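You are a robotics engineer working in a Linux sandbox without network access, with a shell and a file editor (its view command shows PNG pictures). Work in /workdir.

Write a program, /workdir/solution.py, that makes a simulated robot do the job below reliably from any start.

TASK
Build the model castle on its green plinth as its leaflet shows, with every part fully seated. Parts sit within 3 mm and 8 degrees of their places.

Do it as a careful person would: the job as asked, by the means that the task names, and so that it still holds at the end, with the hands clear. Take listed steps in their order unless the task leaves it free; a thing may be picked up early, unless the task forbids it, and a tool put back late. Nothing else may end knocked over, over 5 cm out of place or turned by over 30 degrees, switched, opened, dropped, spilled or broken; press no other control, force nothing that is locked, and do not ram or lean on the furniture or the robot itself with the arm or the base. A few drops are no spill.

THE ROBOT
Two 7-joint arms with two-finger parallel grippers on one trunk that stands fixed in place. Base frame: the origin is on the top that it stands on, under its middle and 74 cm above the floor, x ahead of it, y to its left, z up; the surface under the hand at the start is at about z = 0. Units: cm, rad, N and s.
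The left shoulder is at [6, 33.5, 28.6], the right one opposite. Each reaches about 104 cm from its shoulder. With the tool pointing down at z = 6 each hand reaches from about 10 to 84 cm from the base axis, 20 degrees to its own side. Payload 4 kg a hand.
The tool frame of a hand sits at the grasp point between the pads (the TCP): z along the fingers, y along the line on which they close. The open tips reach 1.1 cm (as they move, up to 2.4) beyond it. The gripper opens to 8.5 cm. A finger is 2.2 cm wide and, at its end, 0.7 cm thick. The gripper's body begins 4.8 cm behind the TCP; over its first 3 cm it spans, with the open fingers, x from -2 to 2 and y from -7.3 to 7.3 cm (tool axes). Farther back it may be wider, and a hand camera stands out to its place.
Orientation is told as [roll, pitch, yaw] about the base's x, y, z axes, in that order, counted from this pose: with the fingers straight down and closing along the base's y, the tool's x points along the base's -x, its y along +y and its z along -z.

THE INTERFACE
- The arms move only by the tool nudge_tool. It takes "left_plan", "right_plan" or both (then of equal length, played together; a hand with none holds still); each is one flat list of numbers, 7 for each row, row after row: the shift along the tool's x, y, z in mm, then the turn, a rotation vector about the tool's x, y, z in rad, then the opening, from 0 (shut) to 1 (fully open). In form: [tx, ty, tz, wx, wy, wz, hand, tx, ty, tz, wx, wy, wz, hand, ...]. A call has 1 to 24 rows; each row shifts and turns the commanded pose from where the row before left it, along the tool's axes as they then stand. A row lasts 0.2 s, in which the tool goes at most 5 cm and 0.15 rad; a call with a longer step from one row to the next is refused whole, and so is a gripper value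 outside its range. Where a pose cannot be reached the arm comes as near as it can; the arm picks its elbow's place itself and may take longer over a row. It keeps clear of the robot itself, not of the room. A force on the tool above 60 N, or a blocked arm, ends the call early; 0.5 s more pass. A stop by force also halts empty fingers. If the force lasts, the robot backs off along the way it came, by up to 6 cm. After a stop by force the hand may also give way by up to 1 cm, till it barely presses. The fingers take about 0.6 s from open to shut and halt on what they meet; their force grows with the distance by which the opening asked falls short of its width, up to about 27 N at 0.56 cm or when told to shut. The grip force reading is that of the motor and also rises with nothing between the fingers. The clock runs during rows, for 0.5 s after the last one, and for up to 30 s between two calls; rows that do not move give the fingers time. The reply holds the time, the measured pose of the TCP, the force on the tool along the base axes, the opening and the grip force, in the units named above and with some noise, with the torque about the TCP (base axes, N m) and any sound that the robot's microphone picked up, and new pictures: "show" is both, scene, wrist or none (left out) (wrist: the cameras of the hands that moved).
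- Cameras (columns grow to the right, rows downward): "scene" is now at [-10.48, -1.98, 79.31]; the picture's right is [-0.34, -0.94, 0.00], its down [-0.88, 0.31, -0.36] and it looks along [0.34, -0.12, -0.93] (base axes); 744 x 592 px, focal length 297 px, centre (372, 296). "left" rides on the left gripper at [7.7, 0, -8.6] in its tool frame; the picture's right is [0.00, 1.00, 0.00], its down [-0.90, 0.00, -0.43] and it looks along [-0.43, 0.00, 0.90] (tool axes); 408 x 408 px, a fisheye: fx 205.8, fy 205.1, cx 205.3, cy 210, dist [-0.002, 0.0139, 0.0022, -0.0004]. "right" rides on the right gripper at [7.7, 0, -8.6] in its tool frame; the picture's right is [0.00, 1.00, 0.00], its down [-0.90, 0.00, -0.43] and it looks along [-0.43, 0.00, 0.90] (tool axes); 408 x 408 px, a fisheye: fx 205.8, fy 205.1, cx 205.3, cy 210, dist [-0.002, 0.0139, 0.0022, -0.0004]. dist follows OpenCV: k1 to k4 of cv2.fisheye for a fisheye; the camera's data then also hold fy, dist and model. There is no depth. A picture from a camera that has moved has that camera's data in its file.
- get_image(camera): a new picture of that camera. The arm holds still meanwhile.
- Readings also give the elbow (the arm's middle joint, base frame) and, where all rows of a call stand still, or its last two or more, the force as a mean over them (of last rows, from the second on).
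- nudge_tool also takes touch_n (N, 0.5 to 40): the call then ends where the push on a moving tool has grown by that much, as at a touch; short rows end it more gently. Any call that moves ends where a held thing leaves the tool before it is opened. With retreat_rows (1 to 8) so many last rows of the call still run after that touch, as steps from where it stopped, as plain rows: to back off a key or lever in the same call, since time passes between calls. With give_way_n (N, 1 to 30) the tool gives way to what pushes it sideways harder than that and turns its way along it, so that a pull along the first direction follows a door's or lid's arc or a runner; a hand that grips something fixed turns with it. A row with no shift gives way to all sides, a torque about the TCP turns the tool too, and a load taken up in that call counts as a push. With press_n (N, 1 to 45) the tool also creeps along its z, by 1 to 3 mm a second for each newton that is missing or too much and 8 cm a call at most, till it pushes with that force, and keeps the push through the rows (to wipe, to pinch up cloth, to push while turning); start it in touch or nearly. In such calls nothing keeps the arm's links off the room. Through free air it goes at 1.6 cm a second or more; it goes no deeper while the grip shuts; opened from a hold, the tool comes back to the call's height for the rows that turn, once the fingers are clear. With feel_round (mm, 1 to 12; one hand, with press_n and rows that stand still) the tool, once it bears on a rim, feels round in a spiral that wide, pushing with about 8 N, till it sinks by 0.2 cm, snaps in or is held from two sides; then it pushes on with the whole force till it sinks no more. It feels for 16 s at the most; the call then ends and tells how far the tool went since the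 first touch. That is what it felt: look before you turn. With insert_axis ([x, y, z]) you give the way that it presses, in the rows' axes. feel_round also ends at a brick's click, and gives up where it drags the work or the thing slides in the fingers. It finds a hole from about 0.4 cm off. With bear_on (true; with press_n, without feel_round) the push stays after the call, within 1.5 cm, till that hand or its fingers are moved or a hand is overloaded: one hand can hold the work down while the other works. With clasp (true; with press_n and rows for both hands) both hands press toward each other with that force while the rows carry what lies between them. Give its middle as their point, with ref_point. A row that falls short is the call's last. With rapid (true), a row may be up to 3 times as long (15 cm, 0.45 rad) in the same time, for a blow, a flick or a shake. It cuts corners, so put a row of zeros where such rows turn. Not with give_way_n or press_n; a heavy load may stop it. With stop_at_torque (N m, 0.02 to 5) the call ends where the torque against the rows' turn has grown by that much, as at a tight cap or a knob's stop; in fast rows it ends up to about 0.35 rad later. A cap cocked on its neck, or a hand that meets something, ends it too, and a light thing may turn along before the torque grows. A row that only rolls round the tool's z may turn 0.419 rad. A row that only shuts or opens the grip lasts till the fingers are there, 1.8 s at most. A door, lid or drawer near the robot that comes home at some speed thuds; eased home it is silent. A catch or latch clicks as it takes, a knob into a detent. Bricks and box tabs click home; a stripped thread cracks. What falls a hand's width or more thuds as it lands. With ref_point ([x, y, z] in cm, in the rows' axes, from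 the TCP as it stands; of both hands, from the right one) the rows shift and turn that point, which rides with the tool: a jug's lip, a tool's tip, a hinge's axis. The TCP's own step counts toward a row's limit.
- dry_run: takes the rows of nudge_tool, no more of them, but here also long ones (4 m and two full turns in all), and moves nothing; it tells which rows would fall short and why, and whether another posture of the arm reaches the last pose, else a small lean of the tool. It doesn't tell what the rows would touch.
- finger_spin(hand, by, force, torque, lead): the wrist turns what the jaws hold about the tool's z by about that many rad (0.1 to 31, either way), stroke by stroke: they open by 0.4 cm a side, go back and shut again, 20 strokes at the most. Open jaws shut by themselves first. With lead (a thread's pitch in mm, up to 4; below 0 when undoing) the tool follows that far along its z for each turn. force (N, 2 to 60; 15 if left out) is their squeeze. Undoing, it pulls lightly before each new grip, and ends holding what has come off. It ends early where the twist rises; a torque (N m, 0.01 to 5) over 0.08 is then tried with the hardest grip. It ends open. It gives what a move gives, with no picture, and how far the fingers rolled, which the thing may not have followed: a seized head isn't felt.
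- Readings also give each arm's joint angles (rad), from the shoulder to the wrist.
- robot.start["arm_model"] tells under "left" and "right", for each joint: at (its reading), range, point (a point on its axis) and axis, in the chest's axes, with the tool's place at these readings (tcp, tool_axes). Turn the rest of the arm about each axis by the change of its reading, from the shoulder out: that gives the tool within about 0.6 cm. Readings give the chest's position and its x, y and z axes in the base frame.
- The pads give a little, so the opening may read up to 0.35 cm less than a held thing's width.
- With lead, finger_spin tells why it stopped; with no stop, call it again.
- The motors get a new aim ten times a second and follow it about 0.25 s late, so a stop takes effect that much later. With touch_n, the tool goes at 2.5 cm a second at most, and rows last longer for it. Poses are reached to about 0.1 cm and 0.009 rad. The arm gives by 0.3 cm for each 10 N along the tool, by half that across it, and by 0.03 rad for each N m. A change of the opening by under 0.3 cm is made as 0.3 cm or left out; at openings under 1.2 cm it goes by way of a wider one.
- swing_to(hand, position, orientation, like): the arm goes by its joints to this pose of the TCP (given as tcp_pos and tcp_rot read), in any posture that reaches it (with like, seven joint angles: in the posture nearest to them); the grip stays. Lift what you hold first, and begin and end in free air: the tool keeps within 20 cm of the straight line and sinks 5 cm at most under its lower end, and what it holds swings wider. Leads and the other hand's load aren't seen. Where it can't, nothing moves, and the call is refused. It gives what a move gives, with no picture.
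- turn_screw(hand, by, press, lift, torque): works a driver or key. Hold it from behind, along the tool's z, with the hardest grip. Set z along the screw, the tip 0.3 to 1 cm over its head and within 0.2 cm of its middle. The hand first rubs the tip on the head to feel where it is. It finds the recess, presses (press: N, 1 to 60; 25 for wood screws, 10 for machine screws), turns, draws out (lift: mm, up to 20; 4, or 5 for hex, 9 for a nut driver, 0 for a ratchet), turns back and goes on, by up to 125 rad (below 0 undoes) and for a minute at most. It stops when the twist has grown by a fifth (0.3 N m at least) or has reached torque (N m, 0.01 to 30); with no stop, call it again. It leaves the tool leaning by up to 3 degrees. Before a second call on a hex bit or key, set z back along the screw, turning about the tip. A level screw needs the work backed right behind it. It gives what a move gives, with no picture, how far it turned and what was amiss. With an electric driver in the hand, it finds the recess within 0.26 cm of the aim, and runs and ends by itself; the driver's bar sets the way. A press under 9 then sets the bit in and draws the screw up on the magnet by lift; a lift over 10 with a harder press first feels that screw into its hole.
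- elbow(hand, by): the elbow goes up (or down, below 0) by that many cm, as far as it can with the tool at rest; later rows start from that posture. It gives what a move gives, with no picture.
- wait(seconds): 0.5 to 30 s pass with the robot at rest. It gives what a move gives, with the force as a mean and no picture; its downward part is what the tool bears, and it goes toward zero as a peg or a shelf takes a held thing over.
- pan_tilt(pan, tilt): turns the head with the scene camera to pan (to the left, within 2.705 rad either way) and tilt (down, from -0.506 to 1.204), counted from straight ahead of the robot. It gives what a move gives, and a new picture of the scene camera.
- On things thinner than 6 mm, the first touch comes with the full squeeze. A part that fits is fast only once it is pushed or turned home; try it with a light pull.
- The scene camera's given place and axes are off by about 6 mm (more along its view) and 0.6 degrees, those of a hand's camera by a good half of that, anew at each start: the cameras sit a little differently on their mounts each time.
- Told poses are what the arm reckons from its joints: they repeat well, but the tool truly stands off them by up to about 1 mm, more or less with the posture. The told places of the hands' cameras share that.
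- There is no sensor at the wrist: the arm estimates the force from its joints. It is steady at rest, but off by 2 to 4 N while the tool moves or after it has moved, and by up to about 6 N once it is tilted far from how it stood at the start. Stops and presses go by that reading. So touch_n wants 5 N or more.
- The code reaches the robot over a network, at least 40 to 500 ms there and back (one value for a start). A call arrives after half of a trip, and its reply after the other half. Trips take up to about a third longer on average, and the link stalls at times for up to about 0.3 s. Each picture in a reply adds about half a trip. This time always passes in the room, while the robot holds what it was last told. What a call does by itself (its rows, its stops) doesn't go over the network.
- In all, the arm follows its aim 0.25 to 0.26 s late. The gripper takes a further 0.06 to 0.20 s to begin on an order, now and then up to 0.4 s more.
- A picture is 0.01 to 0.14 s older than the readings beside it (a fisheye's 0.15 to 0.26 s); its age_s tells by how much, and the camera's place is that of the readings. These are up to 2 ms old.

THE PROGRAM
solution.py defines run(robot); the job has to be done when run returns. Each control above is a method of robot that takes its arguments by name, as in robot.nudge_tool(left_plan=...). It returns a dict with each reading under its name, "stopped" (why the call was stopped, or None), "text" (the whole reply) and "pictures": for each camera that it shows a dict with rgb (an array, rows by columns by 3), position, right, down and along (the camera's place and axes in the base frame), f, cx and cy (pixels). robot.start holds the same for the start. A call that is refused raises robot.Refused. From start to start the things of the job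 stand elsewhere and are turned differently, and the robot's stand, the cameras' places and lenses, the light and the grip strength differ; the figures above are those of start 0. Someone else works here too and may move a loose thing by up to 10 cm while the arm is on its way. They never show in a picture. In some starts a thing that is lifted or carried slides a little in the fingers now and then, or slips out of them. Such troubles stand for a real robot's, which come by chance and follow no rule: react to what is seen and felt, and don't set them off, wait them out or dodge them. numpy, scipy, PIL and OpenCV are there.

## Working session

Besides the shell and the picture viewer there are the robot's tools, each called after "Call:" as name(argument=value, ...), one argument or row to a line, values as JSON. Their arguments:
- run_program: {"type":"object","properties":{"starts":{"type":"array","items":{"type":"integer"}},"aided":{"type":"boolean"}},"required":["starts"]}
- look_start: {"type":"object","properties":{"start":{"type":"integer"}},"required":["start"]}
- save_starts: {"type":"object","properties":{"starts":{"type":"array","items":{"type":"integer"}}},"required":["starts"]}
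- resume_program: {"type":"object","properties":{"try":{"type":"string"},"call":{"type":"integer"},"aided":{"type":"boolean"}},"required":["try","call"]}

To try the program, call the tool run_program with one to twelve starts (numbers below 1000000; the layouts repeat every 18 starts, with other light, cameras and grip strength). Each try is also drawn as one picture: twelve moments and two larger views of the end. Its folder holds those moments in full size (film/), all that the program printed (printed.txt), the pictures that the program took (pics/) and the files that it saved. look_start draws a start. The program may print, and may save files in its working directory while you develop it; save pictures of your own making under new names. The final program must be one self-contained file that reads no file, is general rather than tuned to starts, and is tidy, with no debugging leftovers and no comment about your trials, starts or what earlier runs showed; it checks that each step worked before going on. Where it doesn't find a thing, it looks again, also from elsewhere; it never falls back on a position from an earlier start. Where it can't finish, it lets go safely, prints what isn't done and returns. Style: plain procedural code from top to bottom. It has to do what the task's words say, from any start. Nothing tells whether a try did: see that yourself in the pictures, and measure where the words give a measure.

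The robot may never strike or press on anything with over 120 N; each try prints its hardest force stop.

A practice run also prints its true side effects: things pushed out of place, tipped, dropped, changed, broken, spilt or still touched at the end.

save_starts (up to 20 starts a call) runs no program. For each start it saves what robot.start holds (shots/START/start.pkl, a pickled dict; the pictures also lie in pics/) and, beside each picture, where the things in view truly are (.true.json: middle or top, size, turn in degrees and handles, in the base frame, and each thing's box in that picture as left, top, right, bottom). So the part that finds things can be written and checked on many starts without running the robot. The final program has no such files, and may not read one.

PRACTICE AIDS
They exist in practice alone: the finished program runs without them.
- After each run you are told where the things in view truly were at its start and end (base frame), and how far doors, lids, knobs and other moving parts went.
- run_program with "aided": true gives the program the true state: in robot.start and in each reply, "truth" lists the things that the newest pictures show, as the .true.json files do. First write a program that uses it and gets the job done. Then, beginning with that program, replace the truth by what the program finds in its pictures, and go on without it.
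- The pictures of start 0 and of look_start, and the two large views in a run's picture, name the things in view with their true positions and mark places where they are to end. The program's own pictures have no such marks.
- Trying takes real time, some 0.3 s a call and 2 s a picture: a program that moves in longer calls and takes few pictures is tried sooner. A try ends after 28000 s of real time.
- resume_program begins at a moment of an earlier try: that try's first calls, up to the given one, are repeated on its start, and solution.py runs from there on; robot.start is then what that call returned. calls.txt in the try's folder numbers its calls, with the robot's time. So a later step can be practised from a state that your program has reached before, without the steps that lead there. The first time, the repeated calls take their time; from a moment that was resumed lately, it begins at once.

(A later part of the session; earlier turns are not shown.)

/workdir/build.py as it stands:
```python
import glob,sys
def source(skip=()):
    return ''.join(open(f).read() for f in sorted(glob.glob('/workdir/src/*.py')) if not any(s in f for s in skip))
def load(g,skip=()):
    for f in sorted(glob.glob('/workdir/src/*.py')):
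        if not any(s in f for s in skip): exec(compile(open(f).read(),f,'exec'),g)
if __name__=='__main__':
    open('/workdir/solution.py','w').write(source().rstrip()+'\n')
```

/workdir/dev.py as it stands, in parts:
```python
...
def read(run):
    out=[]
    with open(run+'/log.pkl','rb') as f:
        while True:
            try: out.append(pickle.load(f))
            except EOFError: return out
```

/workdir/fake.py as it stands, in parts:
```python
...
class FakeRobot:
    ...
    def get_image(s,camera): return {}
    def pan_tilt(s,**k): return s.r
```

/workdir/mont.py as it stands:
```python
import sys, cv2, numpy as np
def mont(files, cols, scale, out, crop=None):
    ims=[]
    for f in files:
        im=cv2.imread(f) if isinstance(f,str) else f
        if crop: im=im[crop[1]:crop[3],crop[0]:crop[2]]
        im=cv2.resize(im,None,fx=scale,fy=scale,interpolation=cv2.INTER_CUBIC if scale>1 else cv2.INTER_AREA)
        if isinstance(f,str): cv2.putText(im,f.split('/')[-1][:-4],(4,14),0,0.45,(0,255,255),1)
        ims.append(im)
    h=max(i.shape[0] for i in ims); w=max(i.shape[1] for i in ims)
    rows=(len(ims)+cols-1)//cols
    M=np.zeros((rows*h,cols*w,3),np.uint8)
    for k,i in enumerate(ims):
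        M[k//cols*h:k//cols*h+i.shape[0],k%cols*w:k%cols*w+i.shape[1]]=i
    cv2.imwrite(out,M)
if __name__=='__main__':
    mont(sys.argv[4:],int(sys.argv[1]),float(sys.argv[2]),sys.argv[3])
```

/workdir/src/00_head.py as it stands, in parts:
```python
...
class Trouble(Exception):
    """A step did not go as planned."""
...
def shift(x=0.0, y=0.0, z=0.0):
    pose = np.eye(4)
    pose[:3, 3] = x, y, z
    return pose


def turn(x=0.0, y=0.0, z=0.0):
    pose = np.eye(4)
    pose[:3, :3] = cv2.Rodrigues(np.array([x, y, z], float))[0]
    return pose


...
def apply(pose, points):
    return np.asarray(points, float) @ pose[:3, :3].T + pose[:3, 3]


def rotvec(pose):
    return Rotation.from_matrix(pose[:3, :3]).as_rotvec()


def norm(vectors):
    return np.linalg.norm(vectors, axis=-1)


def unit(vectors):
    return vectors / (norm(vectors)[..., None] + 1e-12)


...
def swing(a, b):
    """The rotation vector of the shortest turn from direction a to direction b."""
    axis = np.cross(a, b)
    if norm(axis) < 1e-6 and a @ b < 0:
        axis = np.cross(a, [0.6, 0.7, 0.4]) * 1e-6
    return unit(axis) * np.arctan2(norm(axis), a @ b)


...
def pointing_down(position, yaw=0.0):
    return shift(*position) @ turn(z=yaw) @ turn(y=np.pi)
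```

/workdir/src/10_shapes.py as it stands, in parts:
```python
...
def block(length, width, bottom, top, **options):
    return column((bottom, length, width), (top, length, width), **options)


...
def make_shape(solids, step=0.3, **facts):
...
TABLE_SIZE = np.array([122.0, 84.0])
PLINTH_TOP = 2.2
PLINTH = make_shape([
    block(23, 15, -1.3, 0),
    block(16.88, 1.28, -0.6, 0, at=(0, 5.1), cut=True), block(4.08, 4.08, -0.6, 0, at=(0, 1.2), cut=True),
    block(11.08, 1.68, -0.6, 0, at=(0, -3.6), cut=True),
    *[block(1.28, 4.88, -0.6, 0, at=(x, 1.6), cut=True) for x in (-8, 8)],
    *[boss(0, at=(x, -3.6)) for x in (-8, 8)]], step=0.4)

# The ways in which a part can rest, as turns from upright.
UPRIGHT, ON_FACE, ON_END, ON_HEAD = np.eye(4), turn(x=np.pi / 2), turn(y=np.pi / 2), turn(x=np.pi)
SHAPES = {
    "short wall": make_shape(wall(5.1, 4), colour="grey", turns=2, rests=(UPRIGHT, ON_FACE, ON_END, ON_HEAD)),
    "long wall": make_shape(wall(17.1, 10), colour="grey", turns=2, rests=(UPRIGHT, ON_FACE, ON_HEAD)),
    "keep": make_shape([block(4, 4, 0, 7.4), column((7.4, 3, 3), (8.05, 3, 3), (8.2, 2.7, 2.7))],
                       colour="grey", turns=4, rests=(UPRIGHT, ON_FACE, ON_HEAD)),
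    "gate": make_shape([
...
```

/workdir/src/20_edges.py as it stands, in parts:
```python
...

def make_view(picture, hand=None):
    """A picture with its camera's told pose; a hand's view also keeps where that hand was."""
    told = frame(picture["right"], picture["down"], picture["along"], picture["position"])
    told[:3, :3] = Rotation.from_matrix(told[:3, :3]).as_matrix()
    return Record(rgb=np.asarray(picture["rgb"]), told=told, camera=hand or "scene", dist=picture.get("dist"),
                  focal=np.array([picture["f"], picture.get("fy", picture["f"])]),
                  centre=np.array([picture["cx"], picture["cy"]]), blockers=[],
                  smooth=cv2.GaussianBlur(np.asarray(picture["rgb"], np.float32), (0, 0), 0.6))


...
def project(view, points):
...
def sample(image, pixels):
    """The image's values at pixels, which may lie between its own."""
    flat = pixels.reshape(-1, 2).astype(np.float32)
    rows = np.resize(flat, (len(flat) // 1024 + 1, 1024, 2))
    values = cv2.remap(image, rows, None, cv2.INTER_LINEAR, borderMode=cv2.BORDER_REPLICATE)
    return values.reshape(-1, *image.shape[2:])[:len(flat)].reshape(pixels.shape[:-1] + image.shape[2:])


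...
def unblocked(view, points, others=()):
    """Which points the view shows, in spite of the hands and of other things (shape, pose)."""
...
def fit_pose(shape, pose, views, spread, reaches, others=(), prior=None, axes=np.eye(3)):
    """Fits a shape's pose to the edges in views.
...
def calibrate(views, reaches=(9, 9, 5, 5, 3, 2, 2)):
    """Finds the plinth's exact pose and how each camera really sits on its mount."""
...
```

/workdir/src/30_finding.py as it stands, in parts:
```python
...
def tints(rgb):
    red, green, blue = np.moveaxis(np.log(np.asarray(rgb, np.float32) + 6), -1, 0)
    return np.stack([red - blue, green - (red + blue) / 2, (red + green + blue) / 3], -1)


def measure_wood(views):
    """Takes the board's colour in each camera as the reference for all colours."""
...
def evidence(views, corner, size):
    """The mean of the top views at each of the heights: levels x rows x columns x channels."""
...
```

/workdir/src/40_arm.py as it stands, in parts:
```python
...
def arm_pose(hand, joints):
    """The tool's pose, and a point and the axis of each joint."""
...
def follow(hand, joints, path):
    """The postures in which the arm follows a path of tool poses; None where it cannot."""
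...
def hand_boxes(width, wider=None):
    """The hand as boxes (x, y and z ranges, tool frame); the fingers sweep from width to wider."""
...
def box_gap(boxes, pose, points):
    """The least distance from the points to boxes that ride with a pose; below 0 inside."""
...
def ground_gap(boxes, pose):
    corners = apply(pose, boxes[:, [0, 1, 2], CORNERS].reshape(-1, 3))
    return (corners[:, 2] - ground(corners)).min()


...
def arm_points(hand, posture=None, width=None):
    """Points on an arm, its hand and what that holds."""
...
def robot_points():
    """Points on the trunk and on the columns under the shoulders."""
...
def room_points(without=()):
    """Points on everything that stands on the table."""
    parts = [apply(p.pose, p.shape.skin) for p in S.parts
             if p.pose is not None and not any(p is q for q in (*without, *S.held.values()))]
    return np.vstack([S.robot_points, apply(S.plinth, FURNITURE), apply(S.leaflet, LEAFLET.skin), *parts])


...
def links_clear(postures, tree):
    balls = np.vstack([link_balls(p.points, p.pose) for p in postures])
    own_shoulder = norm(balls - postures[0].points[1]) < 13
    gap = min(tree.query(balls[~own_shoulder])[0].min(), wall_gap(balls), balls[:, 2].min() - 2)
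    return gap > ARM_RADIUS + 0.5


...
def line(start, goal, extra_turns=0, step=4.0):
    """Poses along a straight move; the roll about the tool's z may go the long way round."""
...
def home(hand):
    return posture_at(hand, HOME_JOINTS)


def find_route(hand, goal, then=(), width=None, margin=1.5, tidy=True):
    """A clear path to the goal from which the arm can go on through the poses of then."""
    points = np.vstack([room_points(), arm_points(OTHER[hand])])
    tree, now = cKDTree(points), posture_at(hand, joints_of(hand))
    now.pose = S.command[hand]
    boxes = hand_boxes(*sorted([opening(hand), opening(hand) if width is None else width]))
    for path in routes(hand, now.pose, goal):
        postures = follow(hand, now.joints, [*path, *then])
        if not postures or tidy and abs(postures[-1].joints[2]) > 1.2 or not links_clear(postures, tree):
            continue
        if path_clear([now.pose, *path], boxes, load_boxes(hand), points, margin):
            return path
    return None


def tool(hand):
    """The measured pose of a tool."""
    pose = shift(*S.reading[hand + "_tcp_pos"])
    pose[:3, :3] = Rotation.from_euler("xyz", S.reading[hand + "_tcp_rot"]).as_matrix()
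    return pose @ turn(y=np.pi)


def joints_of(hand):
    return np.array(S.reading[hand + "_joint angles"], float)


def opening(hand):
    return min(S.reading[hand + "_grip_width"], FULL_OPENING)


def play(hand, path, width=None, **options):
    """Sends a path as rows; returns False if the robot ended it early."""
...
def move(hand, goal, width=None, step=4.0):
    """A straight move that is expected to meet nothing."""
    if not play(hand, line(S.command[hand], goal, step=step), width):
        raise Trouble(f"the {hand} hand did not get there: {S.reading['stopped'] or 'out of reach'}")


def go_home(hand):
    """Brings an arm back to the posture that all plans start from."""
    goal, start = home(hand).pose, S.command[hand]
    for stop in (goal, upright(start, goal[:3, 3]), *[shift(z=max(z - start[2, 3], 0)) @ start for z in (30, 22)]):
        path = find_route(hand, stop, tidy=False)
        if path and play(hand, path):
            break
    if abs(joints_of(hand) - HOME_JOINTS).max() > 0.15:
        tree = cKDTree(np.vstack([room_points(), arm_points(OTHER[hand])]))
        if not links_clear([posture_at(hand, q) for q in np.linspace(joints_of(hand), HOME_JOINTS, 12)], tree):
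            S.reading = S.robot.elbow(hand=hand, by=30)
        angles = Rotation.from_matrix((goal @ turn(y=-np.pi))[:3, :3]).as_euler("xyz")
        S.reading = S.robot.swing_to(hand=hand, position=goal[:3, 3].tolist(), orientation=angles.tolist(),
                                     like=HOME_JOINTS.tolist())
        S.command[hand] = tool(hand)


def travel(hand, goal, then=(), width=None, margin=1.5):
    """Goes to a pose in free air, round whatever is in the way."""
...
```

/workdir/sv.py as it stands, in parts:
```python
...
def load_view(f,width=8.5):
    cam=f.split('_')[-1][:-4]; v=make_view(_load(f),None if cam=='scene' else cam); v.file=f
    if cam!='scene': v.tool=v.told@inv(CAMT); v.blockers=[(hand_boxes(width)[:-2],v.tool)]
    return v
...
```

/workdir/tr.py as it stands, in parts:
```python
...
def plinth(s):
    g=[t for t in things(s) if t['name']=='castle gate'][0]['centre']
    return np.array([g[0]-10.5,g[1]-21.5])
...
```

View /workdir/v/a.png

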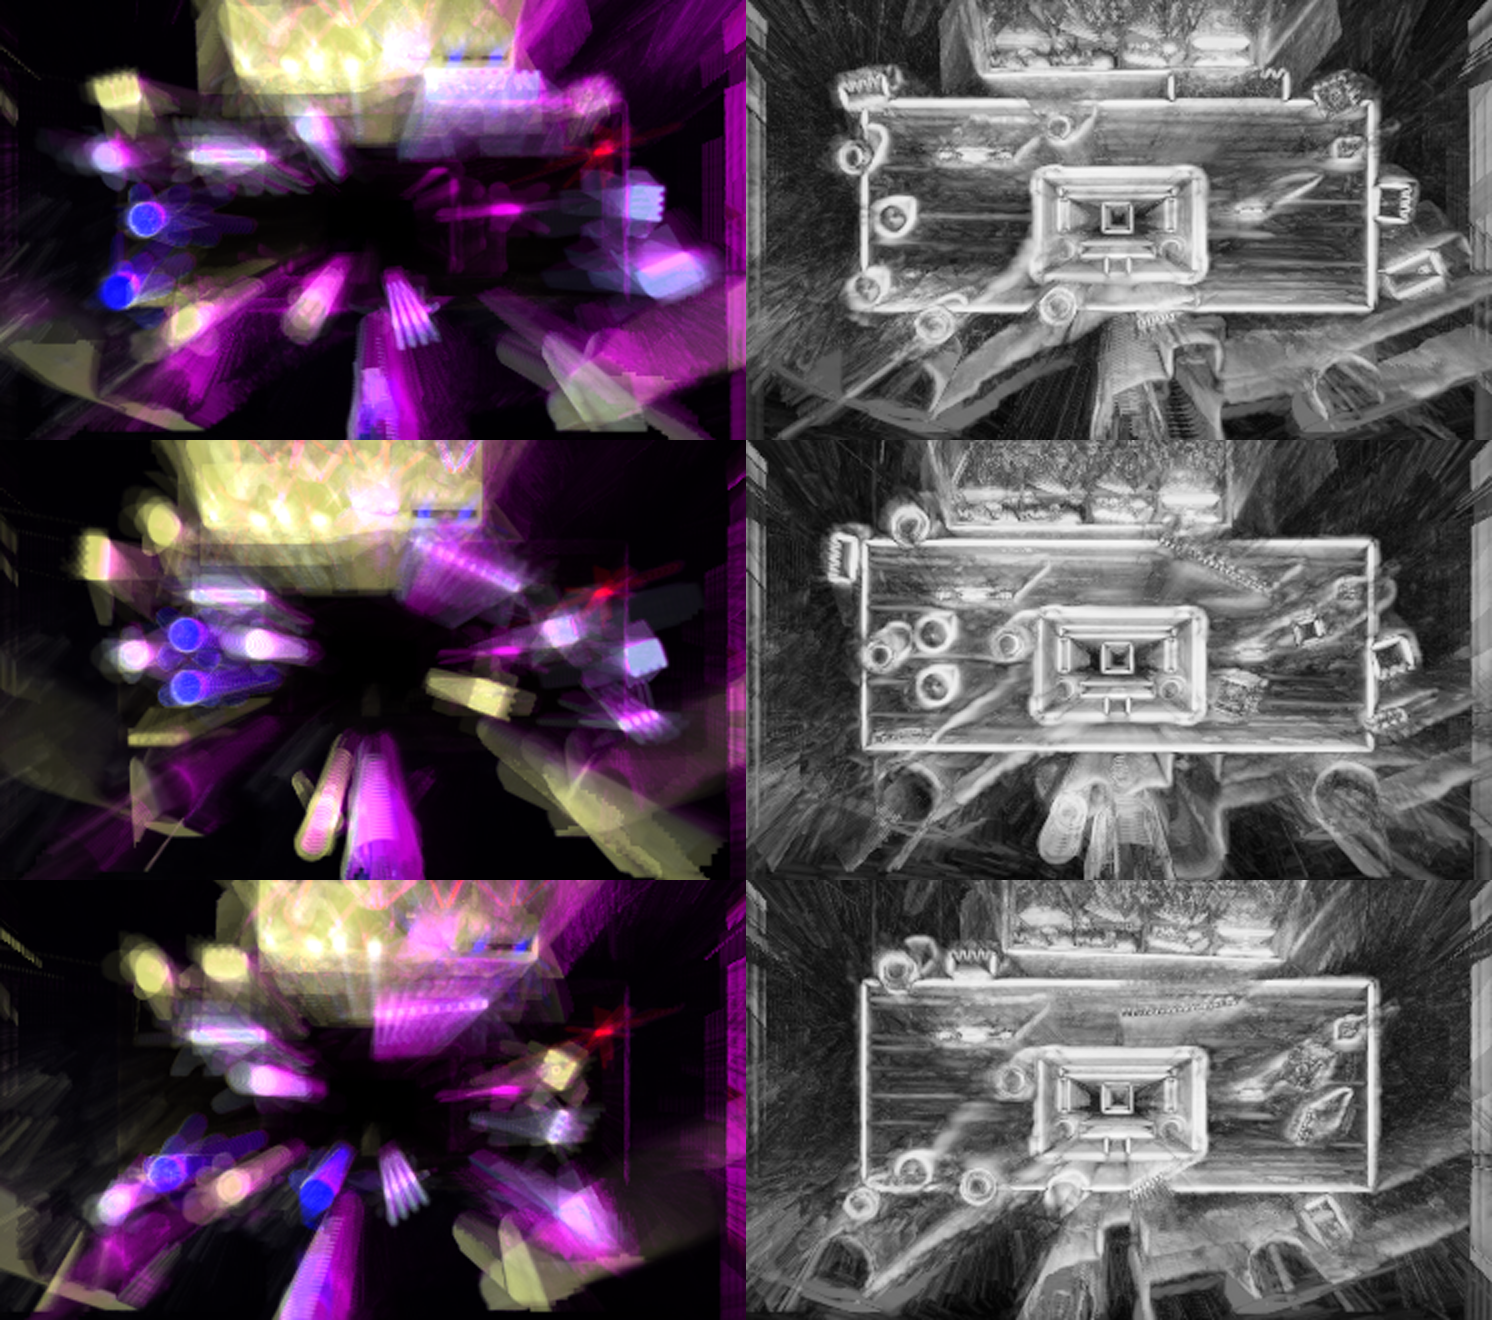

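```bash
cd /workdir && python3 - <<'E'
s=open('src/10_shapes.py').read()
s=s.replace('''# The ways in which''','''LEAFLET = make_shape([block(42, 0.2, 0, 29.7)], step=1.0)
LEAFLET_LEAN = 0.468

# The ways in which''')
open('src/10_shapes.py','w').write(s)
s=open('src/40_arm.py').read()
s=s.replace('''def find_route(''','''def reach(hand, goal, tree):
    """The posture in which an arm that sets out from home has its tool at the goal, or None."""
    start = home(hand)
    for extra in (0, 1, -1):
        postures = follow(hand, start.joints, line(start.pose, goal, extra)[::-3][::-1])
        if postures:
            return postures[-1] if links_clear(postures[-1:], tree) else None
    return None


def obstacles(hand, without=()):
    """Points on all that an arm has to miss."""
    return np.vstack([room_points(without), arm_points(OTHER[hand])])


def find_route(''')
s=s.replace("points = np.vstack([room_points(), arm_points(OTHER[hand])])\n    tree, now","points = obstacles(hand)\n    tree, now")
s=s.replace("cKDTree(np.vstack([room_points(), arm_points(OTHER[hand])]))","cKDTree(obstacles(hand))")
s=s.replace("apply(S.plinth, FURNITURE)","apply(S.plinth, PLINTH.skin)")
s=s.rstrip()+'''


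def park(hand):
    """Lifts a hand out of the other's way and out of the head camera's view."""
    side = SIDE[hand] * min(36, TABLE_SIZE[0] / 2 - 13 + SIDE[hand] * S.plinth[1, 3])
    goal = pointing_down((38, side, 42), SIDE[hand] * 0.3)
    if norm(tool(hand)[:3, 3] - goal[:3, 3]) > 1:
        travel(hand, goal)
'''
open('src/40_arm.py','w').write(s)
E
cat > src/50_looking.py <<'E'


# ---------------------------------------------------------------- looking

CLEAR_VIEW = 0.23  # from the tool's z to the middle of what a hand's camera sees beside the fingers
FIXED_BOXES = np.array([[(2, 10), (29, 37), (0, 33)], [(2, 10), (-37, -29), (0, 33)],
                        [(-12, 8.5), (-2.6, 2.6), (5, 10.5)], [(-4, 4), (-4, 4), (0, 5)]])


def arm_blockers(hand, own_camera):
    """An arm as boxes that block a camera's view."""
    boxes = hand_boxes(opening(hand))
    points = arm_pose(hand, joints_of(hand))[1]
    ends = [points[1], points[3], points[5], apply(tool(hand), [0, 0, -19])]
    links = [(np.array([[(-4.5, 4.5), (-4.5, 4.5), (-4, norm(b - a) + 4)]]), shift(*a) @ turn(*swing(UP, unit(b - a))))
             for a, b in zip(ends, ends[1:])]
    return [(boxes[:-2], tool(hand)), links[0]] if own_camera else [(boxes, tool(hand)), *links]


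def photograph(camera):
    """A new view, which knows what of the robot stood in its way."""
    view = make_view(S.robot.get_image(camera=camera)["pictures"][camera], camera)
    view.blockers = [(FIXED_BOXES, np.eye(4))] + [b for hand in HANDS for b in arm_blockers(hand, hand == camera)]
    return view


def overview(pans):
    """Views of the head camera."""
    views = []
    for pan in pans:
        S.reading = S.robot.pan_tilt(pan=pan, tilt=1.2)
        views.append(photograph("scene"))
    return views


def look_from(hand, eye, target, rolls=np.arange(12) * np.pi / 6):
    """Takes a hand's camera to eye, turned to target; gives its view, or None if it can't get there."""
    aim = turn(*swing(-UP, unit(target - eye)))
    goals = [aim @ pointing_down((0, 0, 0), roll) @ turn(y=CLEAR_VIEW) for roll in rolls]
    goals = [shift(*eye - apply(goal, S.camera_place[hand])) @ goal for goal in goals]
    points, boxes = obstacles(hand), hand_boxes(opening(hand))
    tree = cKDTree(points)
    for goal in sorted(goals, key=lambda goal: norm(rotvec(inv(S.command[hand]) @ goal))):
        if min(box_gap(boxes, goal, points), ground_gap(boxes, goal)) > 2 and reach(hand, goal, tree):
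            path = find_route(hand, goal)
            if path and play(hand, path):
                return photograph(hand)
    return None


def find_plinth(views):
    """The plinth's rough pose: where its outline best fits the green in the views; None if nowhere."""
    spots = np.stack(np.meshgrid(np.arange(0, 70, 0.4), np.arange(-55, 55, 0.4), PLINTH_TOP, indexing="ij"), -1)
    flat = spots.reshape(-1, 3)
    seen = np.array([unblocked(view, flat) for view in views])
    green = np.array([tints(sample(view.smooth, project(view, flat)))[:, 1] > 0.25 for view in views])
    votes = (((green - 0.5) * seen).sum(0) / (seen.sum(0) + 0.1)).reshape(spots.shape[:2])
    around = np.stack(np.meshgrid(*[np.arange(-42, 43) * 0.4] * 2, 0, indexing="ij"), -1)[:, :, 0]
    best = Record(score=0.3, pose=None)
    for yaw in np.arange(-0.6, 0.61, 0.03) - np.pi / 2:
        beyond = (abs(apply(turn(z=-yaw), around)[..., :2]) - PLINTH.bounds[:2, 1]).max(-1)
        pattern = np.where(beyond < 0, 1.0, np.where(beyond < 2, -1.0, 0.0))
        scores = cv2.filter2D(votes, -1, pattern).ravel() * 2 / abs(pattern).sum()
        if scores.max() > best.score:
            best = Record(score=scores.max(), pose=shift(*flat[scores.argmax()]) @ turn(z=yaw))
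    return best.pose


def find_leaflet(views):
    """The leaflet's pose; it leans on its stand somewhere behind the board."""
    fits = [fit_pose(LEAFLET, S.plinth @ shift(u, v, -PLINTH_TOP) @ turn(x=-LEAFLET_LEAN), views,
                     (2, 2, 0.1, 0.01, 0.01, 0.05), (10, 10, 6, 4, 3))
            for u in np.arange(-9, 10, 3) for v in (20, 23, 26)]
    return max(fits, key=lambda fit: fit.support).pose


def on_table(u, v, z):
    """A point given along the plinth's right and back, and over the table."""
    return apply(S.plinth, (u, v, z - PLINTH_TOP))


def view_plinth(hand):
    """Views of the plinth from three sides."""
    views = [look_from(hand, on_table(7 * np.sin(roll), -6 * np.cos(roll), 23), S.plinth[:3, 3], (roll,))
             for roll in SIDE[hand] * np.array([0.3, 1.7, 3.1])]
    return [view for view in views if view]


def view_table(offset=0.0, height=26.0):
    """Views from a grid over the table, each from the hand that can get there."""
    across, back = np.arange(-49, 50, 14) + offset, np.arange(-24, 30, 13) + offset / 2
    spots = [on_table(u, v, 0) for k, u in enumerate(across) for v in back[::1 if k % 2 else -1]]
    views = []
    for hand, reach_over, slant in (("left", 0, 0), ("right", 30, 0), ("right", 0, 1), ("left", 30, 0), ("left", 0, 1)):
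        park(OTHER[hand])
        for spot in [p for p in spots if SIDE[hand] * p[1] > -reach_over]:
            away = spot - (6, SIDE[hand] * 33, 0)
            if slant and norm(away) > 25:
                continue
            eye = spot + UP * height + slant * 14 * unit(away + (8, 0, 0))
            view = look_from(hand, eye, spot)
            if view:
                views.append(view)
                spots = [p for p in spots if p is not spot]
    return views
E
cat > src/90_main.py <<'E'


# ---------------------------------------------------------------- the job

def begin(robot):
    """Takes over the robot and what it tells of itself."""
    S.robot, S.reading = robot, robot.start
    S.arm_model = {hand: {key: np.array(value) for key, value in robot.start["arm_model"][hand].items()}
                   for hand in HANDS}
    S.chest, S.robot_points = np.array(robot.start["chest position"]), robot_points()
    S.command = {hand: tool(hand) for hand in HANDS}
    S.camera_place = {hand: apply(inv(tool(hand)), robot.start["pictures"][hand]["position"]) for hand in HANDS}
    S.grip, S.held = dict.fromkeys(HANDS, 1.0), dict.fromkeys(HANDS)
    S.mount = {camera: np.eye(4) for camera in (*HANDS, "scene")}
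    S.wood, S.parts = {}, []


def survey():
    """Finds the plinth and the leaflet, calibrates the cameras and gives views of the whole table."""
    for pans in ((0.3, -0.3), (0.0, 0.7, -0.7), (0.15, -0.15)):
        views = overview(pans)
        S.plinth = find_plinth(views)
        if S.plinth is not None:
            break
        for hand in HANDS:
            move(hand, shift(0, SIDE[hand] * 4, 4) @ S.command[hand])
    else:
        raise Trouble("the plinth was not found")
    S.leaflet = find_leaflet(views)
    close = []
    for hand in HANDS:
        park(OTHER[hand])
        close += view_plinth(hand)
    views = view_table()
    park("left")
    views += overview((0.3, -0.3))
    S.plinth = find_plinth(close)
    calibrate(close + views)
    measure_wood(close + views)
    S.leaflet = find_leaflet(views[-2:])
    return close + views
E
sed -i 's/^def make_view(picture, hand=None):/def make_view(picture, camera):/; s/camera=hand or "scene", /camera=camera, /; s/"""A picture with its camera.s told pose; a hand.s view also keeps where that hand was."""/"""A picture with its camera'"'"'s told pose."""/' src/20_edges.py
sed -i "s/make_view(_load(f),None if cam=='scene' else cam)/make_view(_load(f),cam)/" sv.py
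cat > devinit.py <<'E'
from tr import things as _things, plinth as _plinth
import pickle
TRUE={'short castle wall':'short wall','long castle wall':'long wall','castle keep':'keep','castle gate':'gate','portcullis':'portcullis','gatehouse top':'gatehouse top','grey tower foot':'tower foot','white turret':'turret','blue turret roof':'roof','keep battlement':'battlement','red flag':'flag'}
REF=pickle.load(open('/workdir/cache/ref.pkl','rb'))
def dev_start(robot, s, parts=True):
    begin(robot)
    p=_plinth(s); S.plinth=shift(p[0],p[1],2.2)@turn(z=-np.pi/2)
    S.leaflet=S.plinth@shift(0,22.5,-2.2)@turn(x=-0.468)
    if parts: S.parts=[Record(name=n,pose=p,shape=SHAPES[n]) for n,p in REF[s]]
E
cat > t1.py <<'E'
import build,time,sys; build.load(globals()); exec(open('sv.py').read()); exec(open('fake.py').read())
def photograph(c): return (c,apply(inv(S.plinth),apply(tool(c),S.camera_place[c]))[:2].round().astype(int).tolist())
for s in map(int,sys.argv[1:]):
    R=FakeRobot(s); dev_start(R,s,False); t=time.time(); c=[]
    for hand in HANDS:
        park(OTHER[hand]); c+=view_plinth(hand)
    V=view_table(); print(s,_plinth(s),len(c),len(V),R.calls,R.rows,getattr(R,'swings',0),round(time.time()-t))
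    if s==0: print(' '.join('%s%s'%(c[0],p) for c,p in V))
E
python3 t1.py 0 1 2 3
```

```text
0 [30.5 -8.5] 6 39 55 474 1 8
l[-49, 28] l[-49, 15] l[-49, 2] l[-49, -11] l[-35, -11] l[-35, 2] l[-35, 15] l[-35, 28] l[-21, 28] l[-21, 15] l[-21, 2] l[-21, -11] l[-21, -24] r[-7, -24] r[-7, -11] r[-7, 2] r[-7, 15] r[-7, 28] r[7, 28] r[7, 15] r[7, 2] r[7, -11] r[7, -24] r[21, 2] r[21, 15] r[21, 28] r[35, 28] r[35, 15] r[35, 2] r[49, -11] r[49, 2] r[49, 15] r[49, 28] r[16, -11] r[19, 3] r[41, 2] r[46, -15] l[-58, -14] l[-26, -13]
1 [30.5 -3.5] 6 40 62 656 1 6
2 [30.5  1.5] 6 39 60 655 0 5
3 [30.5  1.5] 6 39 60 609 0 4
```

```bash
cd /workdir && df -h . | tail -1 && sed -i 's/np.arange(-24, 30, 13) + offset/np.arange(-24, 25, 12) + offset/; s/ground_gap(boxes, goal)) > 2 and/ground_gap(boxes, goal)) > 2.9 and/' src/50_looking.py && cat > solution.py <<'E'
import sys,os; sys.path.insert(0,'/workdir')
import build, dev, pickle; build.load(globals())
def run(robot):
    import time; t=time.time()
    s=int(os.getcwd().split('start')[-1]); robot=dev.Log(robot); begin(robot); V=survey(); print('real',time.time()-t,len(V))
    for v in V: del v.smooth
    pickle.dump((V,{k:v for k,v in vars(S).items() if k!='robot' and k!='reading'}),open('/workdir/cache/survey%d.pkl'%(s%18),'wb'))
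E
```

```text
/dev/vda        252G  1.8G   80G   3% /
```

Call:
run_program(
  starts=[36,37,38,39,40,41,42,43,44],
  aided=true,
)

```text
start 36: the program ran to its end; ended at 218 s after 113 calls; force stops 0; side effects: none; picture: runs/013_start36/film.png
truly, at the start (base frame, cm): long castle wall middle [41.5, -30.0, 3.2], turned -90.0 degrees; short castle wall middle [20.4, -21.3, 3.2], turned 90.0 degrees; short castle wall middle [25.7, -27.8, 3.2], turned -34.0 degrees; castle gate middle [41.0, 13.0, 4.2], turned -90.0 degrees; portcullis middle [32.5, -28.5, 4.6], turned -90.0 degrees; gatehouse top middle [47.5, 31.3, 1.3], turned 172.0 degrees; grey tower foot middle [17.1, 30.2, 2.7], turned 0.0 degrees; white turret middle [35.4, 18.0, 3.1], turned -49.0 degrees; blue turret roof middle [33.1, 28.8, 3.0], turned 164.0 degrees; grey tower foot middle [45.3, -0.2, 3.1], turned 40.0 degrees; white turret middle [47.5, 20.2, 3.1], turned -174.0 degrees; blue turret roof middle [27.0, 18.6, 3.0], turned 171.0 degrees; castle keep middle [34.2, -35.6, 5.0], turned 18.0 degrees; keep battlement middle [27.7, -47.7, 2.0], turned -159.0 degrees; red flag middle [41.5, -43.5, 3.5], turned -90.0 degrees; castle leaflet middle [62.8, -11.0, 13.3], turned -90.0 degrees
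truly, at the end (base frame, cm): long castle wall middle [41.5, -30.0, 3.2], turned -90.0 degrees; short castle wall middle [20.4, -21.3, 3.2], turned 90.0 degrees; short castle wall middle [25.7, -27.8, 3.2], turned -34.0 degrees; castle gate middle [41.0, 13.0, 4.2], turned -90.0 degrees; portcullis middle [32.5, -28.5, 4.6], turned -90.0 degrees; gatehouse top middle [47.5, 31.3, 1.3], turned 172.0 degrees; grey tower foot middle [17.1, 30.2, 2.7], turned 0.0 degrees; white turret middle [35.4, 18.0, 3.1], turned -49.0 degrees; blue turret roof middle [33.1, 28.8, 3.0], turned 164.0 degrees; grey tower foot middle [45.3, -0.2, 3.1], turned 40.0 degrees; white turret middle [47.5, 20.2, 3.1], turned -174.0 degrees; blue turret roof middle [27.0, 18.6, 3.0], turned 171.0 degrees; castle keep middle [34.2, -35.6, 5.0], turned 18.0 degrees; keep battlement middle [27.7, -47.7, 2.0], turned -159.0 degrees; red flag middle [41.5, -43.5, 3.5], turned -90.0 degrees
real 167.41134524345398 48

start 37: the program ran to its end; ended at 214 s after 115 calls; force stops 0; side effects: none; picture: runs/013_start37/film.png
truly, at the start (base frame, cm): long castle wall middle [41.5, -25.0, 3.2], turned -90.0 degrees; short castle wall middle [19.9, -11.3, 3.2], turned -64.0 degrees; short castle wall middle [30.7, -30.3, 3.2], turned -52.0 degrees; castle gate middle [41.0, 18.0, 4.2], turned -90.0 degrees; portcullis middle [32.5, -23.5, 4.6], turned -90.0 degrees; gatehouse top middle [42.6, 33.4, 2.5], turned 17.0 degrees; grey tower foot middle [16.7, -2.6, 2.8], turned 152.0 degrees; white turret middle [15.5, 6.0, 2.6], turned -100.0 degrees; blue turret roof middle [35.4, 22.3, 3.0], turned 73.0 degrees; grey tower foot middle [45.2, 3.6, 3.1], turned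 47.0 degrees; white turret middle [56.7, 26.5, 2.2], turned 121.0 degrees; blue turret roof middle [26.2, 35.6, 2.8], turned 149.0 degrees; castle keep middle [21.5, -30.1, 5.0], turned 12.0 degrees; keep battlement middle [32.1, -40.7, 2.3], turned 98.0 degrees; red flag middle [41.5, -38.5, 3.5], turned -90.0 degrees; castle plinth middle [30.5, -3.5, 2.0], turned -90.0 degrees
truly, at the end (base frame, cm): long castle wall middle [41.5, -25.0, 3.2], turned -90.0 degrees; short castle wall middle [19.9, -11.3, 3.2], turned -64.0 degrees; short castle wall middle [30.7, -30.3, 3.2], turned -52.0 degrees; castle gate middle [41.0, 18.0, 4.2], turned -90.0 degrees; portcullis middle [32.5, -23.5, 4.6], turned -90.0 degrees; gatehouse top middle [42.6, 33.4, 2.5], turned 17.0 degrees; grey tower foot middle [16.7, -2.6, 2.8], turned 152.0 degrees; white turret middle [15.5, 6.0, 2.6], turned -100.0 degrees; blue turret roof middle [35.4, 22.3, 3.0], turned 73.0 degrees; grey tower foot middle [45.2, 3.6, 3.1], turned 47.0 degrees; white turret middle [56.7, 26.5, 2.2], turned 121.0 degrees; blue turret roof middle [26.2, 35.6, 2.8], turned 149.0 degrees; castle keep middle [21.5, -30.1, 5.0], turned 12.0 degrees; keep battlement middle [32.1, -40.7, 2.3], turned 98.0 degrees
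real 180.41539311408997 47

start 38: the program ran to its end; ended at 233 s after 118 calls; force stops 0; side effects: none; picture: runs/013_start38/film.png
truly, at the start (base frame, cm): long castle wall middle [45.8, -7.1, 3.2], turned -83.0 degrees; short castle wall middle [16.3, -36.2, 2.8], turned 22.0 degrees; short castle wall middle [18.5, -10.5, 3.2], turned -12.0 degrees; castle gate middle [41.0, 23.0, 4.2], turned -90.0 degrees; portcullis middle [32.5, -18.5, 4.6], turned -90.0 degrees; gatehouse top middle [43.4, 41.2, 2.1], turned 135.0 degrees; grey tower foot middle [16.7, -3.3, 2.8], turned 52.0 degrees; white turret middle [18.7, 27.3, 3.1], turned -131.0 degrees; blue turret roof middle [22.1, 36.5, 3.0], turned 89.0 degrees; grey tower foot middle [46.2, 21.3, 3.1], turned 12.0 degrees; white turret middle [35.4, 27.2, 3.1], turned -56.0 degrees; blue turret roof middle [35.7, 40.8, 2.7], turned -87.0 degrees; castle keep middle [12.8, -19.2, 2.0], turned 51.0 degrees; keep battlement middle [29.5, -37.2, 2.1], turned 94.0 degrees; red flag middle [41.5, -33.6, 3.5], turned -90.0 degrees; castle leaflet middle [62.0, 1.4, 13.3], turned -93.0 degrees
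truly, at the end (base frame, cm): long castle wall middle [45.8, -7.1, 3.2], turned -83.0 degrees; short castle wall middle [16.3, -36.2, 2.8], turned 22.0 degrees; short castle wall middle [18.5, -10.5, 3.2], turned -12.0 degrees; castle gate middle [41.0, 23.0, 4.2], turned -90.0 degrees; portcullis middle [32.5, -18.5, 4.6], turned -90.0 degrees; gatehouse top middle [43.4, 41.2, 2.1], turned 135.0 degrees; grey tower foot middle [16.7, -3.3, 2.8], turned 52.0 degrees; white turret middle [18.7, 27.3, 3.1], turned -131.0 degrees; blue turret roof middle [22.1, 36.5, 3.0], turned 89.0 degrees; grey tower foot middle [46.2, 21.3, 3.1], turned 12.0 degrees; white turret middle [35.4, 27.2, 3.1], turned -56.0 degrees; blue turret roof middle [35.7, 40.8, 2.7], turned -87.0 degrees; castle keep middle [12.8, -19.2, 2.0], turned 51.0 degrees; keep battlement middle [29.5, -37.2, 2.1], turned 94.0 degrees
real 193.3442463874817 47

start 39: the program ran to its end; ended at 234 s after 115 calls; force stops 0; side effects: none; picture: runs/013_start39/film.png
truly, at the start (base frame, cm): long castle wall middle [51.4, -15.2, 0.6], turned -90.0 degrees; short castle wall middle [16.5, -4.2, 2.3], turned 103.0 degrees; short castle wall middle [33.9, -39.7, 0.6], turned -6.0 degrees; castle gate middle [41.0, 23.0, 4.2], turned -90.0 degrees; portcullis middle [32.5, -18.5, 4.6], turned -90.0 degrees; gatehouse top middle [50.6, 39.5, 1.3], turned 105.0 degrees; grey tower foot middle [40.8, 40.7, 2.8], turned -124.0 degrees; white turret middle [15.9, 29.0, 2.7], turned 23.0 degrees; blue turret roof middle [20.8, 39.1, 3.0], turned -54.0 degrees; grey tower foot middle [45.3, 10.3, 3.1], turned -105.0 degrees; white turret middle [18.4, 10.3, 3.1], turned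 -17.0 degrees; blue turret roof middle [31.5, 35.3, 3.0], turned -90.0 degrees; castle keep middle [23.4, -43.2, 2.0], turned 7.0 degrees; keep battlement middle [49.6, -31.2, 2.1], turned -157.0 degrees; red flag middle [41.5, -33.5, 3.5], turned -90.0 degrees; castle leaflet middle [63.4, 1.2, 13.3], turned -89.0 degrees
truly, at the end (base frame, cm): long castle wall middle [51.4, -15.2, 0.6], turned -90.0 degrees; short castle wall middle [16.5, -4.2, 2.3], turned 103.0 degrees; short castle wall middle [33.9, -39.7, 0.6], turned -6.0 degrees; castle gate middle [41.0, 23.0, 4.2], turned -90.0 degrees; portcullis middle [32.5, -18.5, 4.6], turned -90.0 degrees; gatehouse top middle [50.6, 39.5, 1.3], turned 105.0 degrees; grey tower foot middle [40.8, 40.7, 2.8], turned -124.0 degrees; white turret middle [15.9, 29.0, 2.7], turned 23.0 degrees; blue turret roof middle [20.8, 39.1, 3.0], turned -54.0 degrees; grey tower foot middle [45.3, 10.3, 3.1], turned -105.0 degrees; white turret middle [18.4, 10.3, 3.1], turned -17.0 degrees; blue turret roof middle [31.5, 35.3, 3.0], turned -90.0 degrees; castle keep middle [23.4, -43.2, 2.0], turned 7.0 degrees; keep battlement middle [49.6, -31.2, 2.1], turned -157.0 degrees; red flag middle [41.5, -33.5, 3.5], turned -90.0 degrees
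real 193.06150197982788 46

start 40: the program ran to its end; ended at 215 s after 113 calls; force stops 0; side effects: none; picture: runs/013_start40/film.png
truly, at the start (base frame, cm): long castle wall middle [42.3, -8.3, 3.2], turned -153.0 degrees; short castle wall middle [15.9, 11.8, 2.8], turned 3.0 degrees; short castle wall middle [38.4, -18.0, 3.2], turned -149.0 degrees; castle gate middle [41.0, 33.0, 4.2], turned -90.0 degrees; portcullis middle [32.5, -8.5, 4.6], turned -90.0 degrees; gatehouse top middle [32.2, 37.0, 2.5], turned -42.0 degrees; grey tower foot middle [18.7, 27.3, 3.1], turned -51.0 degrees; white turret middle [21.3, 37.5, 3.1], turned -144.0 degrees; blue turret roof middle [24.4, 49.4, 3.0], turned 82.0 degrees; grey tower foot middle [43.2, 17.8, 3.1], turned 129.0 degrees; white turret middle [48.5, 40.7, 3.1], turned -55.0 degrees; blue turret roof middle [33.0, 49.3, 3.0], turned 67.0 degrees; castle keep middle [24.2, -25.5, 5.0], turned 165.0 degrees; keep battlement middle [47.6, -20.2, 2.3], turned -21.0 degrees; red flag middle [41.5, -23.6, 3.5], turned -90.0 degrees; castle plinth middle [30.5, 11.5, 2.0], turned -90.0 degrees
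truly, at the end (base frame, cm): long castle wall middle [42.3, -8.3, 3.2], turned -153.0 degrees; short castle wall middle [15.9, 11.8, 2.8], turned 3.0 degrees; short castle wall middle [38.4, -18.0, 3.2], turned -149.0 degrees; castle gate middle [41.0, 33.0, 4.2], turned -90.0 degrees; portcullis middle [32.5, -8.5, 4.6], turned -90.0 degrees; gatehouse top middle [32.2, 37.0, 2.5], turned -42.0 degrees; grey tower foot middle [18.7, 27.3, 3.1], turned -51.0 degrees; white turret middle [21.3, 37.5, 3.1], turned -144.0 degrees; blue turret roof middle [24.4, 49.4, 3.0], turned 82.0 degrees; grey tower foot middle [43.2, 17.8, 3.1], turned 129.0 degrees; white turret middle [48.5, 40.7, 3.1], turned -55.0 degrees; blue turret roof middle [33.0, 49.3, 3.0], turned 67.0 degrees; castle keep middle [24.2, -25.5, 5.0], turned 165.0 degrees; keep battlement middle [47.6, -20.2, 2.3], turned -21.0 degrees; red flag middle [41.5, -23.6, 3.5], turned -90.0 degrees
real 168.37476515769958 45

start 41: the program ran to its end; ended at 239 s after 119 calls; force stops 0; side effects: none; picture: runs/013_start41/film.png
truly, at the start (base frame, cm): long castle wall middle [47.9, -17.8, 3.2], turned 88.0 degrees; short castle wall middle [18.6, -11.9, 3.2], turned 152.0 degrees; short castle wall middle [17.3, -41.5, 2.3], turned -78.0 degrees; castle gate middle [41.0, 18.0, 4.2], turned -90.0 degrees; portcullis middle [32.5, -23.5, 4.6], turned -90.0 degrees; gatehouse top middle [36.1, 28.4, 2.5], turned 75.0 degrees; grey tower foot middle [15.4, 8.6, 2.6], turned 155.0 degrees; white turret middle [19.4, 21.1, 3.1], turned 150.0 degrees; blue turret roof middle [16.3, 30.9, 2.6], turned -136.0 degrees; grey tower foot middle [33.3, 12.6, 3.1], turned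 -41.0 degrees; white turret middle [48.4, 28.1, 3.1], turned -6.0 degrees; blue turret roof middle [34.9, 21.1, 3.0], turned -169.0 degrees; castle keep middle [21.4, -32.0, 5.0], turned 61.0 degrees; keep battlement middle [36.8, -42.7, 2.0], turned 71.0 degrees; red flag middle [41.5, -38.5, 3.5], turned -90.0 degrees; castle leaflet middle [63.2, -10.1, 13.3], turned -93.0 degrees
truly, at the end (base frame, cm): long castle wall middle [47.9, -17.8, 3.2], turned 88.0 degrees; short castle wall middle [18.6, -11.9, 3.2], turned 152.0 degrees; short castle wall middle [17.3, -41.5, 2.3], turned -78.0 degrees; castle gate middle [41.0, 18.0, 4.2], turned -90.0 degrees; portcullis middle [32.5, -23.5, 4.6], turned -90.0 degrees; gatehouse top middle [36.1, 28.4, 2.5], turned 75.0 degrees; grey tower foot middle [15.4, 8.6, 2.6], turned 155.0 degrees; white turret middle [19.4, 21.1, 3.1], turned 150.0 degrees; blue turret roof middle [16.3, 30.9, 2.6], turned -136.0 degrees; grey tower foot middle [33.3, 12.6, 3.1], turned -41.0 degrees; white turret middle [48.4, 28.1, 3.1], turned -6.0 degrees; blue turret roof middle [34.9, 21.1, 3.0], turned -169.0 degrees; castle keep middle [21.4, -32.0, 5.0], turned 61.0 degrees; keep battlement middle [36.8, -42.7, 2.0], turned 71.0 degrees; red flag middle [41.5, -38.5, 3.5], turned -90.0 degrees
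real 186.944402217865 48

start 42: the program ran to its end; ended at 214 s after 117 calls; force stops 0; side effects: none; picture: runs/013_start42/film.png
truly, at the start (base frame, cm): long castle wall middle [40.7, -12.9, 3.2], turned 65.0 degrees; short castle wall middle [26.9, -39.5, 1.1], turned 109.0 degrees; short castle wall middle [17.5, -38.5, 2.8], turned 109.0 degrees; castle gate middle [36.0, 23.0, 4.2], turned -90.0 degrees; portcullis middle [27.5, -18.5, 4.6], turned -90.0 degrees; gatehouse top middle [41.4, 42.6, 1.3], turned 175.0 degrees; grey tower foot middle [27.0, 37.0, 3.1], turned -96.0 degrees; white turret middle [3.5, 8.6, 2.2], turned -149.0 degrees; blue turret roof middle [22.2, 28.9, 3.0], turned 82.0 degrees; grey tower foot middle [28.7, 18.0, 3.1], turned 131.0 degrees; white turret middle [46.2, 32.6, 2.6], turned 126.0 degrees; blue turret roof middle [30.1, 29.2, 3.0], turned 95.0 degrees; castle keep middle [30.8, -27.2, 5.0], turned 105.0 degrees; keep battlement middle [20.8, -15.8, 2.3], turned -109.0 degrees; red flag middle [36.5, -33.6, 3.5], turned -90.0 degrees; castle leaflet middle [56.2, 5.9, 13.3], turned -90.0 degrees
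truly, at the end (base frame, cm): long castle wall middle [40.7, -12.9, 3.2], turned 65.0 degrees; short castle wall middle [26.9, -39.5, 1.1], turned 109.0 degrees; short castle wall middle [17.5, -38.5, 2.8], turned 109.0 degrees; castle gate middle [36.0, 23.0, 4.2], turned -90.0 degrees; portcullis middle [27.5, -18.5, 4.6], turned -90.0 degrees; gatehouse top middle [41.4, 42.6, 1.3], turned 175.0 degrees; grey tower foot middle [27.0, 37.0, 3.1], turned -96.0 degrees; white turret middle [3.5, 8.6, 2.2], turned -149.0 degrees; blue turret roof middle [22.2, 28.9, 3.0], turned 82.0 degrees; grey tower foot middle [28.7, 18.0, 3.1], turned 131.0 degrees; white turret middle [46.2, 32.6, 2.6], turned 126.0 degrees; blue turret roof middle [30.1, 29.2, 3.0], turned 95.0 degrees; castle keep middle [30.8, -27.2, 5.0], turned 105.0 degrees; keep battlement middle [20.8, -15.8, 2.3], turned -109.0 degrees
real 177.63169264793396 46

start 43: the program ran to its end; ended at 244 s after 118 calls; force stops 0; side effects: none; picture: runs/013_start43/film.png
truly, at the start (base frame, cm): long castle wall middle [36.5, -10.0, 3.2], turned -90.0 degrees; short castle wall middle [15.7, -10.1, 3.2], turned -121.0 degrees; short castle wall middle [19.2, -30.1, 0.6], turned 4.0 degrees; castle gate middle [36.0, 33.0, 4.2], turned -90.0 degrees; portcullis middle [27.5, -8.5, 4.6], turned -90.0 degrees; gatehouse top middle [17.2, 50.5, 2.3], turned 116.0 degrees; grey tower foot middle [10.7, 15.0, 2.6], turned -87.0 degrees; white turret middle [4.4, 6.3, 2.2], turned -135.0 degrees; blue turret roof middle [42.6, 38.6, 3.0], turned -101.0 degrees; grey tower foot middle [27.1, 27.3, 3.1], turned 81.0 degrees; white turret middle [31.8, 47.6, 3.1], turned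 -48.0 degrees; blue turret roof middle [23.5, 50.6, 2.8], turned 85.0 degrees; castle keep middle [40.2, -32.4, 2.0], turned 176.0 degrees; keep battlement middle [45.5, -19.5, 2.0], turned -152.0 degrees; red flag middle [36.5, -23.5, 3.5], turned -90.0 degrees; castle leaflet middle [57.2, 7.9, 13.3], turned -87.0 degrees
truly, at the end (base frame, cm): long castle wall middle [36.5, -10.0, 3.2], turned -90.0 degrees; short castle wall middle [15.7, -10.1, 3.2], turned -121.0 degrees; short castle wall middle [19.2, -30.1, 0.6], turned 4.0 degrees; castle gate middle [36.0, 33.0, 4.2], turned -90.0 degrees; portcullis middle [27.5, -8.5, 4.6], turned -90.0 degrees; gatehouse top middle [17.2, 50.5, 2.3], turned 116.0 degrees; grey tower foot middle [10.7, 15.0, 2.6], turned -87.0 degrees; white turret middle [4.4, 6.3, 2.2], turned -135.0 degrees; blue turret roof middle [42.6, 38.6, 3.0], turned -101.0 degrees; grey tower foot middle [27.1, 27.3, 3.1], turned 81.0 degrees; white turret middle [31.8, 47.6, 3.1], turned -48.0 degrees; blue turret roof middle [23.5, 50.6, 2.8], turned 85.0 degrees; castle keep middle [40.2, -32.4, 2.0], turned 176.0 degrees; keep battlement middle [45.5, -19.5, 2.0], turned -152.0 degrees
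real 195.43810439109802 45

start 44: the program ran to its end; ended at 201 s after 113 calls; force stops 0; side effects: none; picture: runs/013_start44/film.png
truly, at the start (base frame, cm): long castle wall middle [43.4, 8.7, 3.2], turned -80.0 degrees; short castle wall middle [19.5, -4.6, 3.2], turned -134.0 degrees; short castle wall middle [42.2, -11.0, 3.2], turned 109.0 degrees; castle gate middle [36.0, 38.0, 4.2], turned -90.0 degrees; portcullis middle [27.5, -3.5, 4.6], turned -90.0 degrees; gatehouse top middle [42.2, 39.8, 2.5], turned 105.0 degrees; grey tower foot middle [18.1, 32.0, 3.1], turned 2.0 degrees; white turret middle [22.7, 45.1, 3.1], turned -70.0 degrees; blue turret roof middle [14.2, 52.3, 3.0], turned 63.0 degrees; grey tower foot middle [27.8, 32.8, 3.1], turned -21.0 degrees; white turret middle [4.5, 23.4, 2.2], turned -16.0 degrees; blue turret roof middle [23.2, 56.1, 2.7], turned 118.0 degrees; castle keep middle [13.9, 3.3, 5.0], turned 108.0 degrees; keep battlement middle [12.2, 13.1, 2.1], turned 69.0 degrees; red flag middle [36.5, -18.6, 3.5], turned -90.0 degrees; castle leaflet middle [58.7, 14.3, 13.3], turned -90.0 degrees
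truly, at the end (base frame, cm): long castle wall middle [43.4, 8.7, 3.2], turned -80.0 degrees; short castle wall middle [19.5, -4.6, 3.2], turned -134.0 degrees; short castle wall middle [42.2, -11.0, 3.2], turned 109.0 degrees; castle gate middle [36.0, 38.0, 4.2], turned -90.0 degrees; portcullis middle [27.5, -3.5, 4.6], turned -90.0 degrees; gatehouse top middle [42.2, 39.8, 2.5], turned 105.0 degrees; grey tower foot middle [18.1, 32.0, 3.1], turned 2.0 degrees; white turret middle [22.7, 45.1, 3.1], turned -70.0 degrees; blue turret roof middle [14.2, 52.3, 3.0], turned 63.0 degrees; grey tower foot middle [27.8, 32.8, 3.1], turned -21.0 degrees; white turret middle [4.5, 23.4, 2.2], turned -16.0 degrees; blue turret roof middle [23.2, 56.1, 2.7], turned 118.0 degrees; castle keep middle [13.9, 3.3, 5.0], turned 108.0 degrees; keep battlement middle [12.2, 13.1, 2.1], turned 69.0 degrees; red flag middle [36.5, -18.6, 3.5], turned -90.0 degrees; castle leaflet middle [58.7, 14.3, 13.3], turned -90.0 degrees
real 165.06590676307678 46
```

```bash
cd /workdir && cat >> sv.py <<'E'
def load_saved(s):
    V,st=pickle.load(open('/workdir/cache/survey%d.pkl'%s,'rb')); vars(S).update(st)
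    for v in V: v.smooth=cv2.GaussianBlur(np.float32(v.rgb),(0,0),.6)
    return V
E
cat > t1.py <<'E'
import build,time,sys; build.load(globals()); exec(open('sv.py').read())
from mont import mont
ims=[]
for s in range(9):
    V=load_saved(s); print(s,S.plinth[:2,3]-_plinth(s),apply(S.leaflet,LEAFLET.middle))
    if s not in (3,6,8): continue
    corner=S.plinth[:2,3]-(32,56); size=np.array([66,112])*10//3
    E=evidence(V,corner,size)
    col=np.array([(255,200,160),(120,255,255),(255,0,255),(255,0,0),(0,0,255)])
    c=E[2:,:,:,2:].max(0); ims.append(np.uint8(np.clip(c@col,0,255)).transpose(1,0,2)[::-1,::-1].copy())
    e=norm(E[2:,:,:,:2]).max(0); ims.append(cv2.cvtColor(np.uint8(e*255),cv2.COLOR_GRAY2BGR).transpose(1,0,2)[::-1,::-1].copy())
mont(ims,2,2,'v/a.png')
E
python3 t1.py
```

```text
0 [ 0.06 -0.03] [ 61.18 -11.02  13.58]
1 [-0.06  0.03] [60.68 -6.6  13.22]
2 [0.02 0.01] [60.31  1.33 13.61]
3 [-0.06  0.07] [61.67  1.12 13.64]
4 [0.03 0.03] [63.3   6.45 13.2 ]
5 [-0.05 -0.04] [ 61.78 -10.    13.36]
6 [0.02 0.  ] [54.51  5.69 13.62]
7 [-0.04  0.07] [56.09  7.57 13.22]
8 [ 0.01 -0.04] [57.34 15.22 13.42]
```

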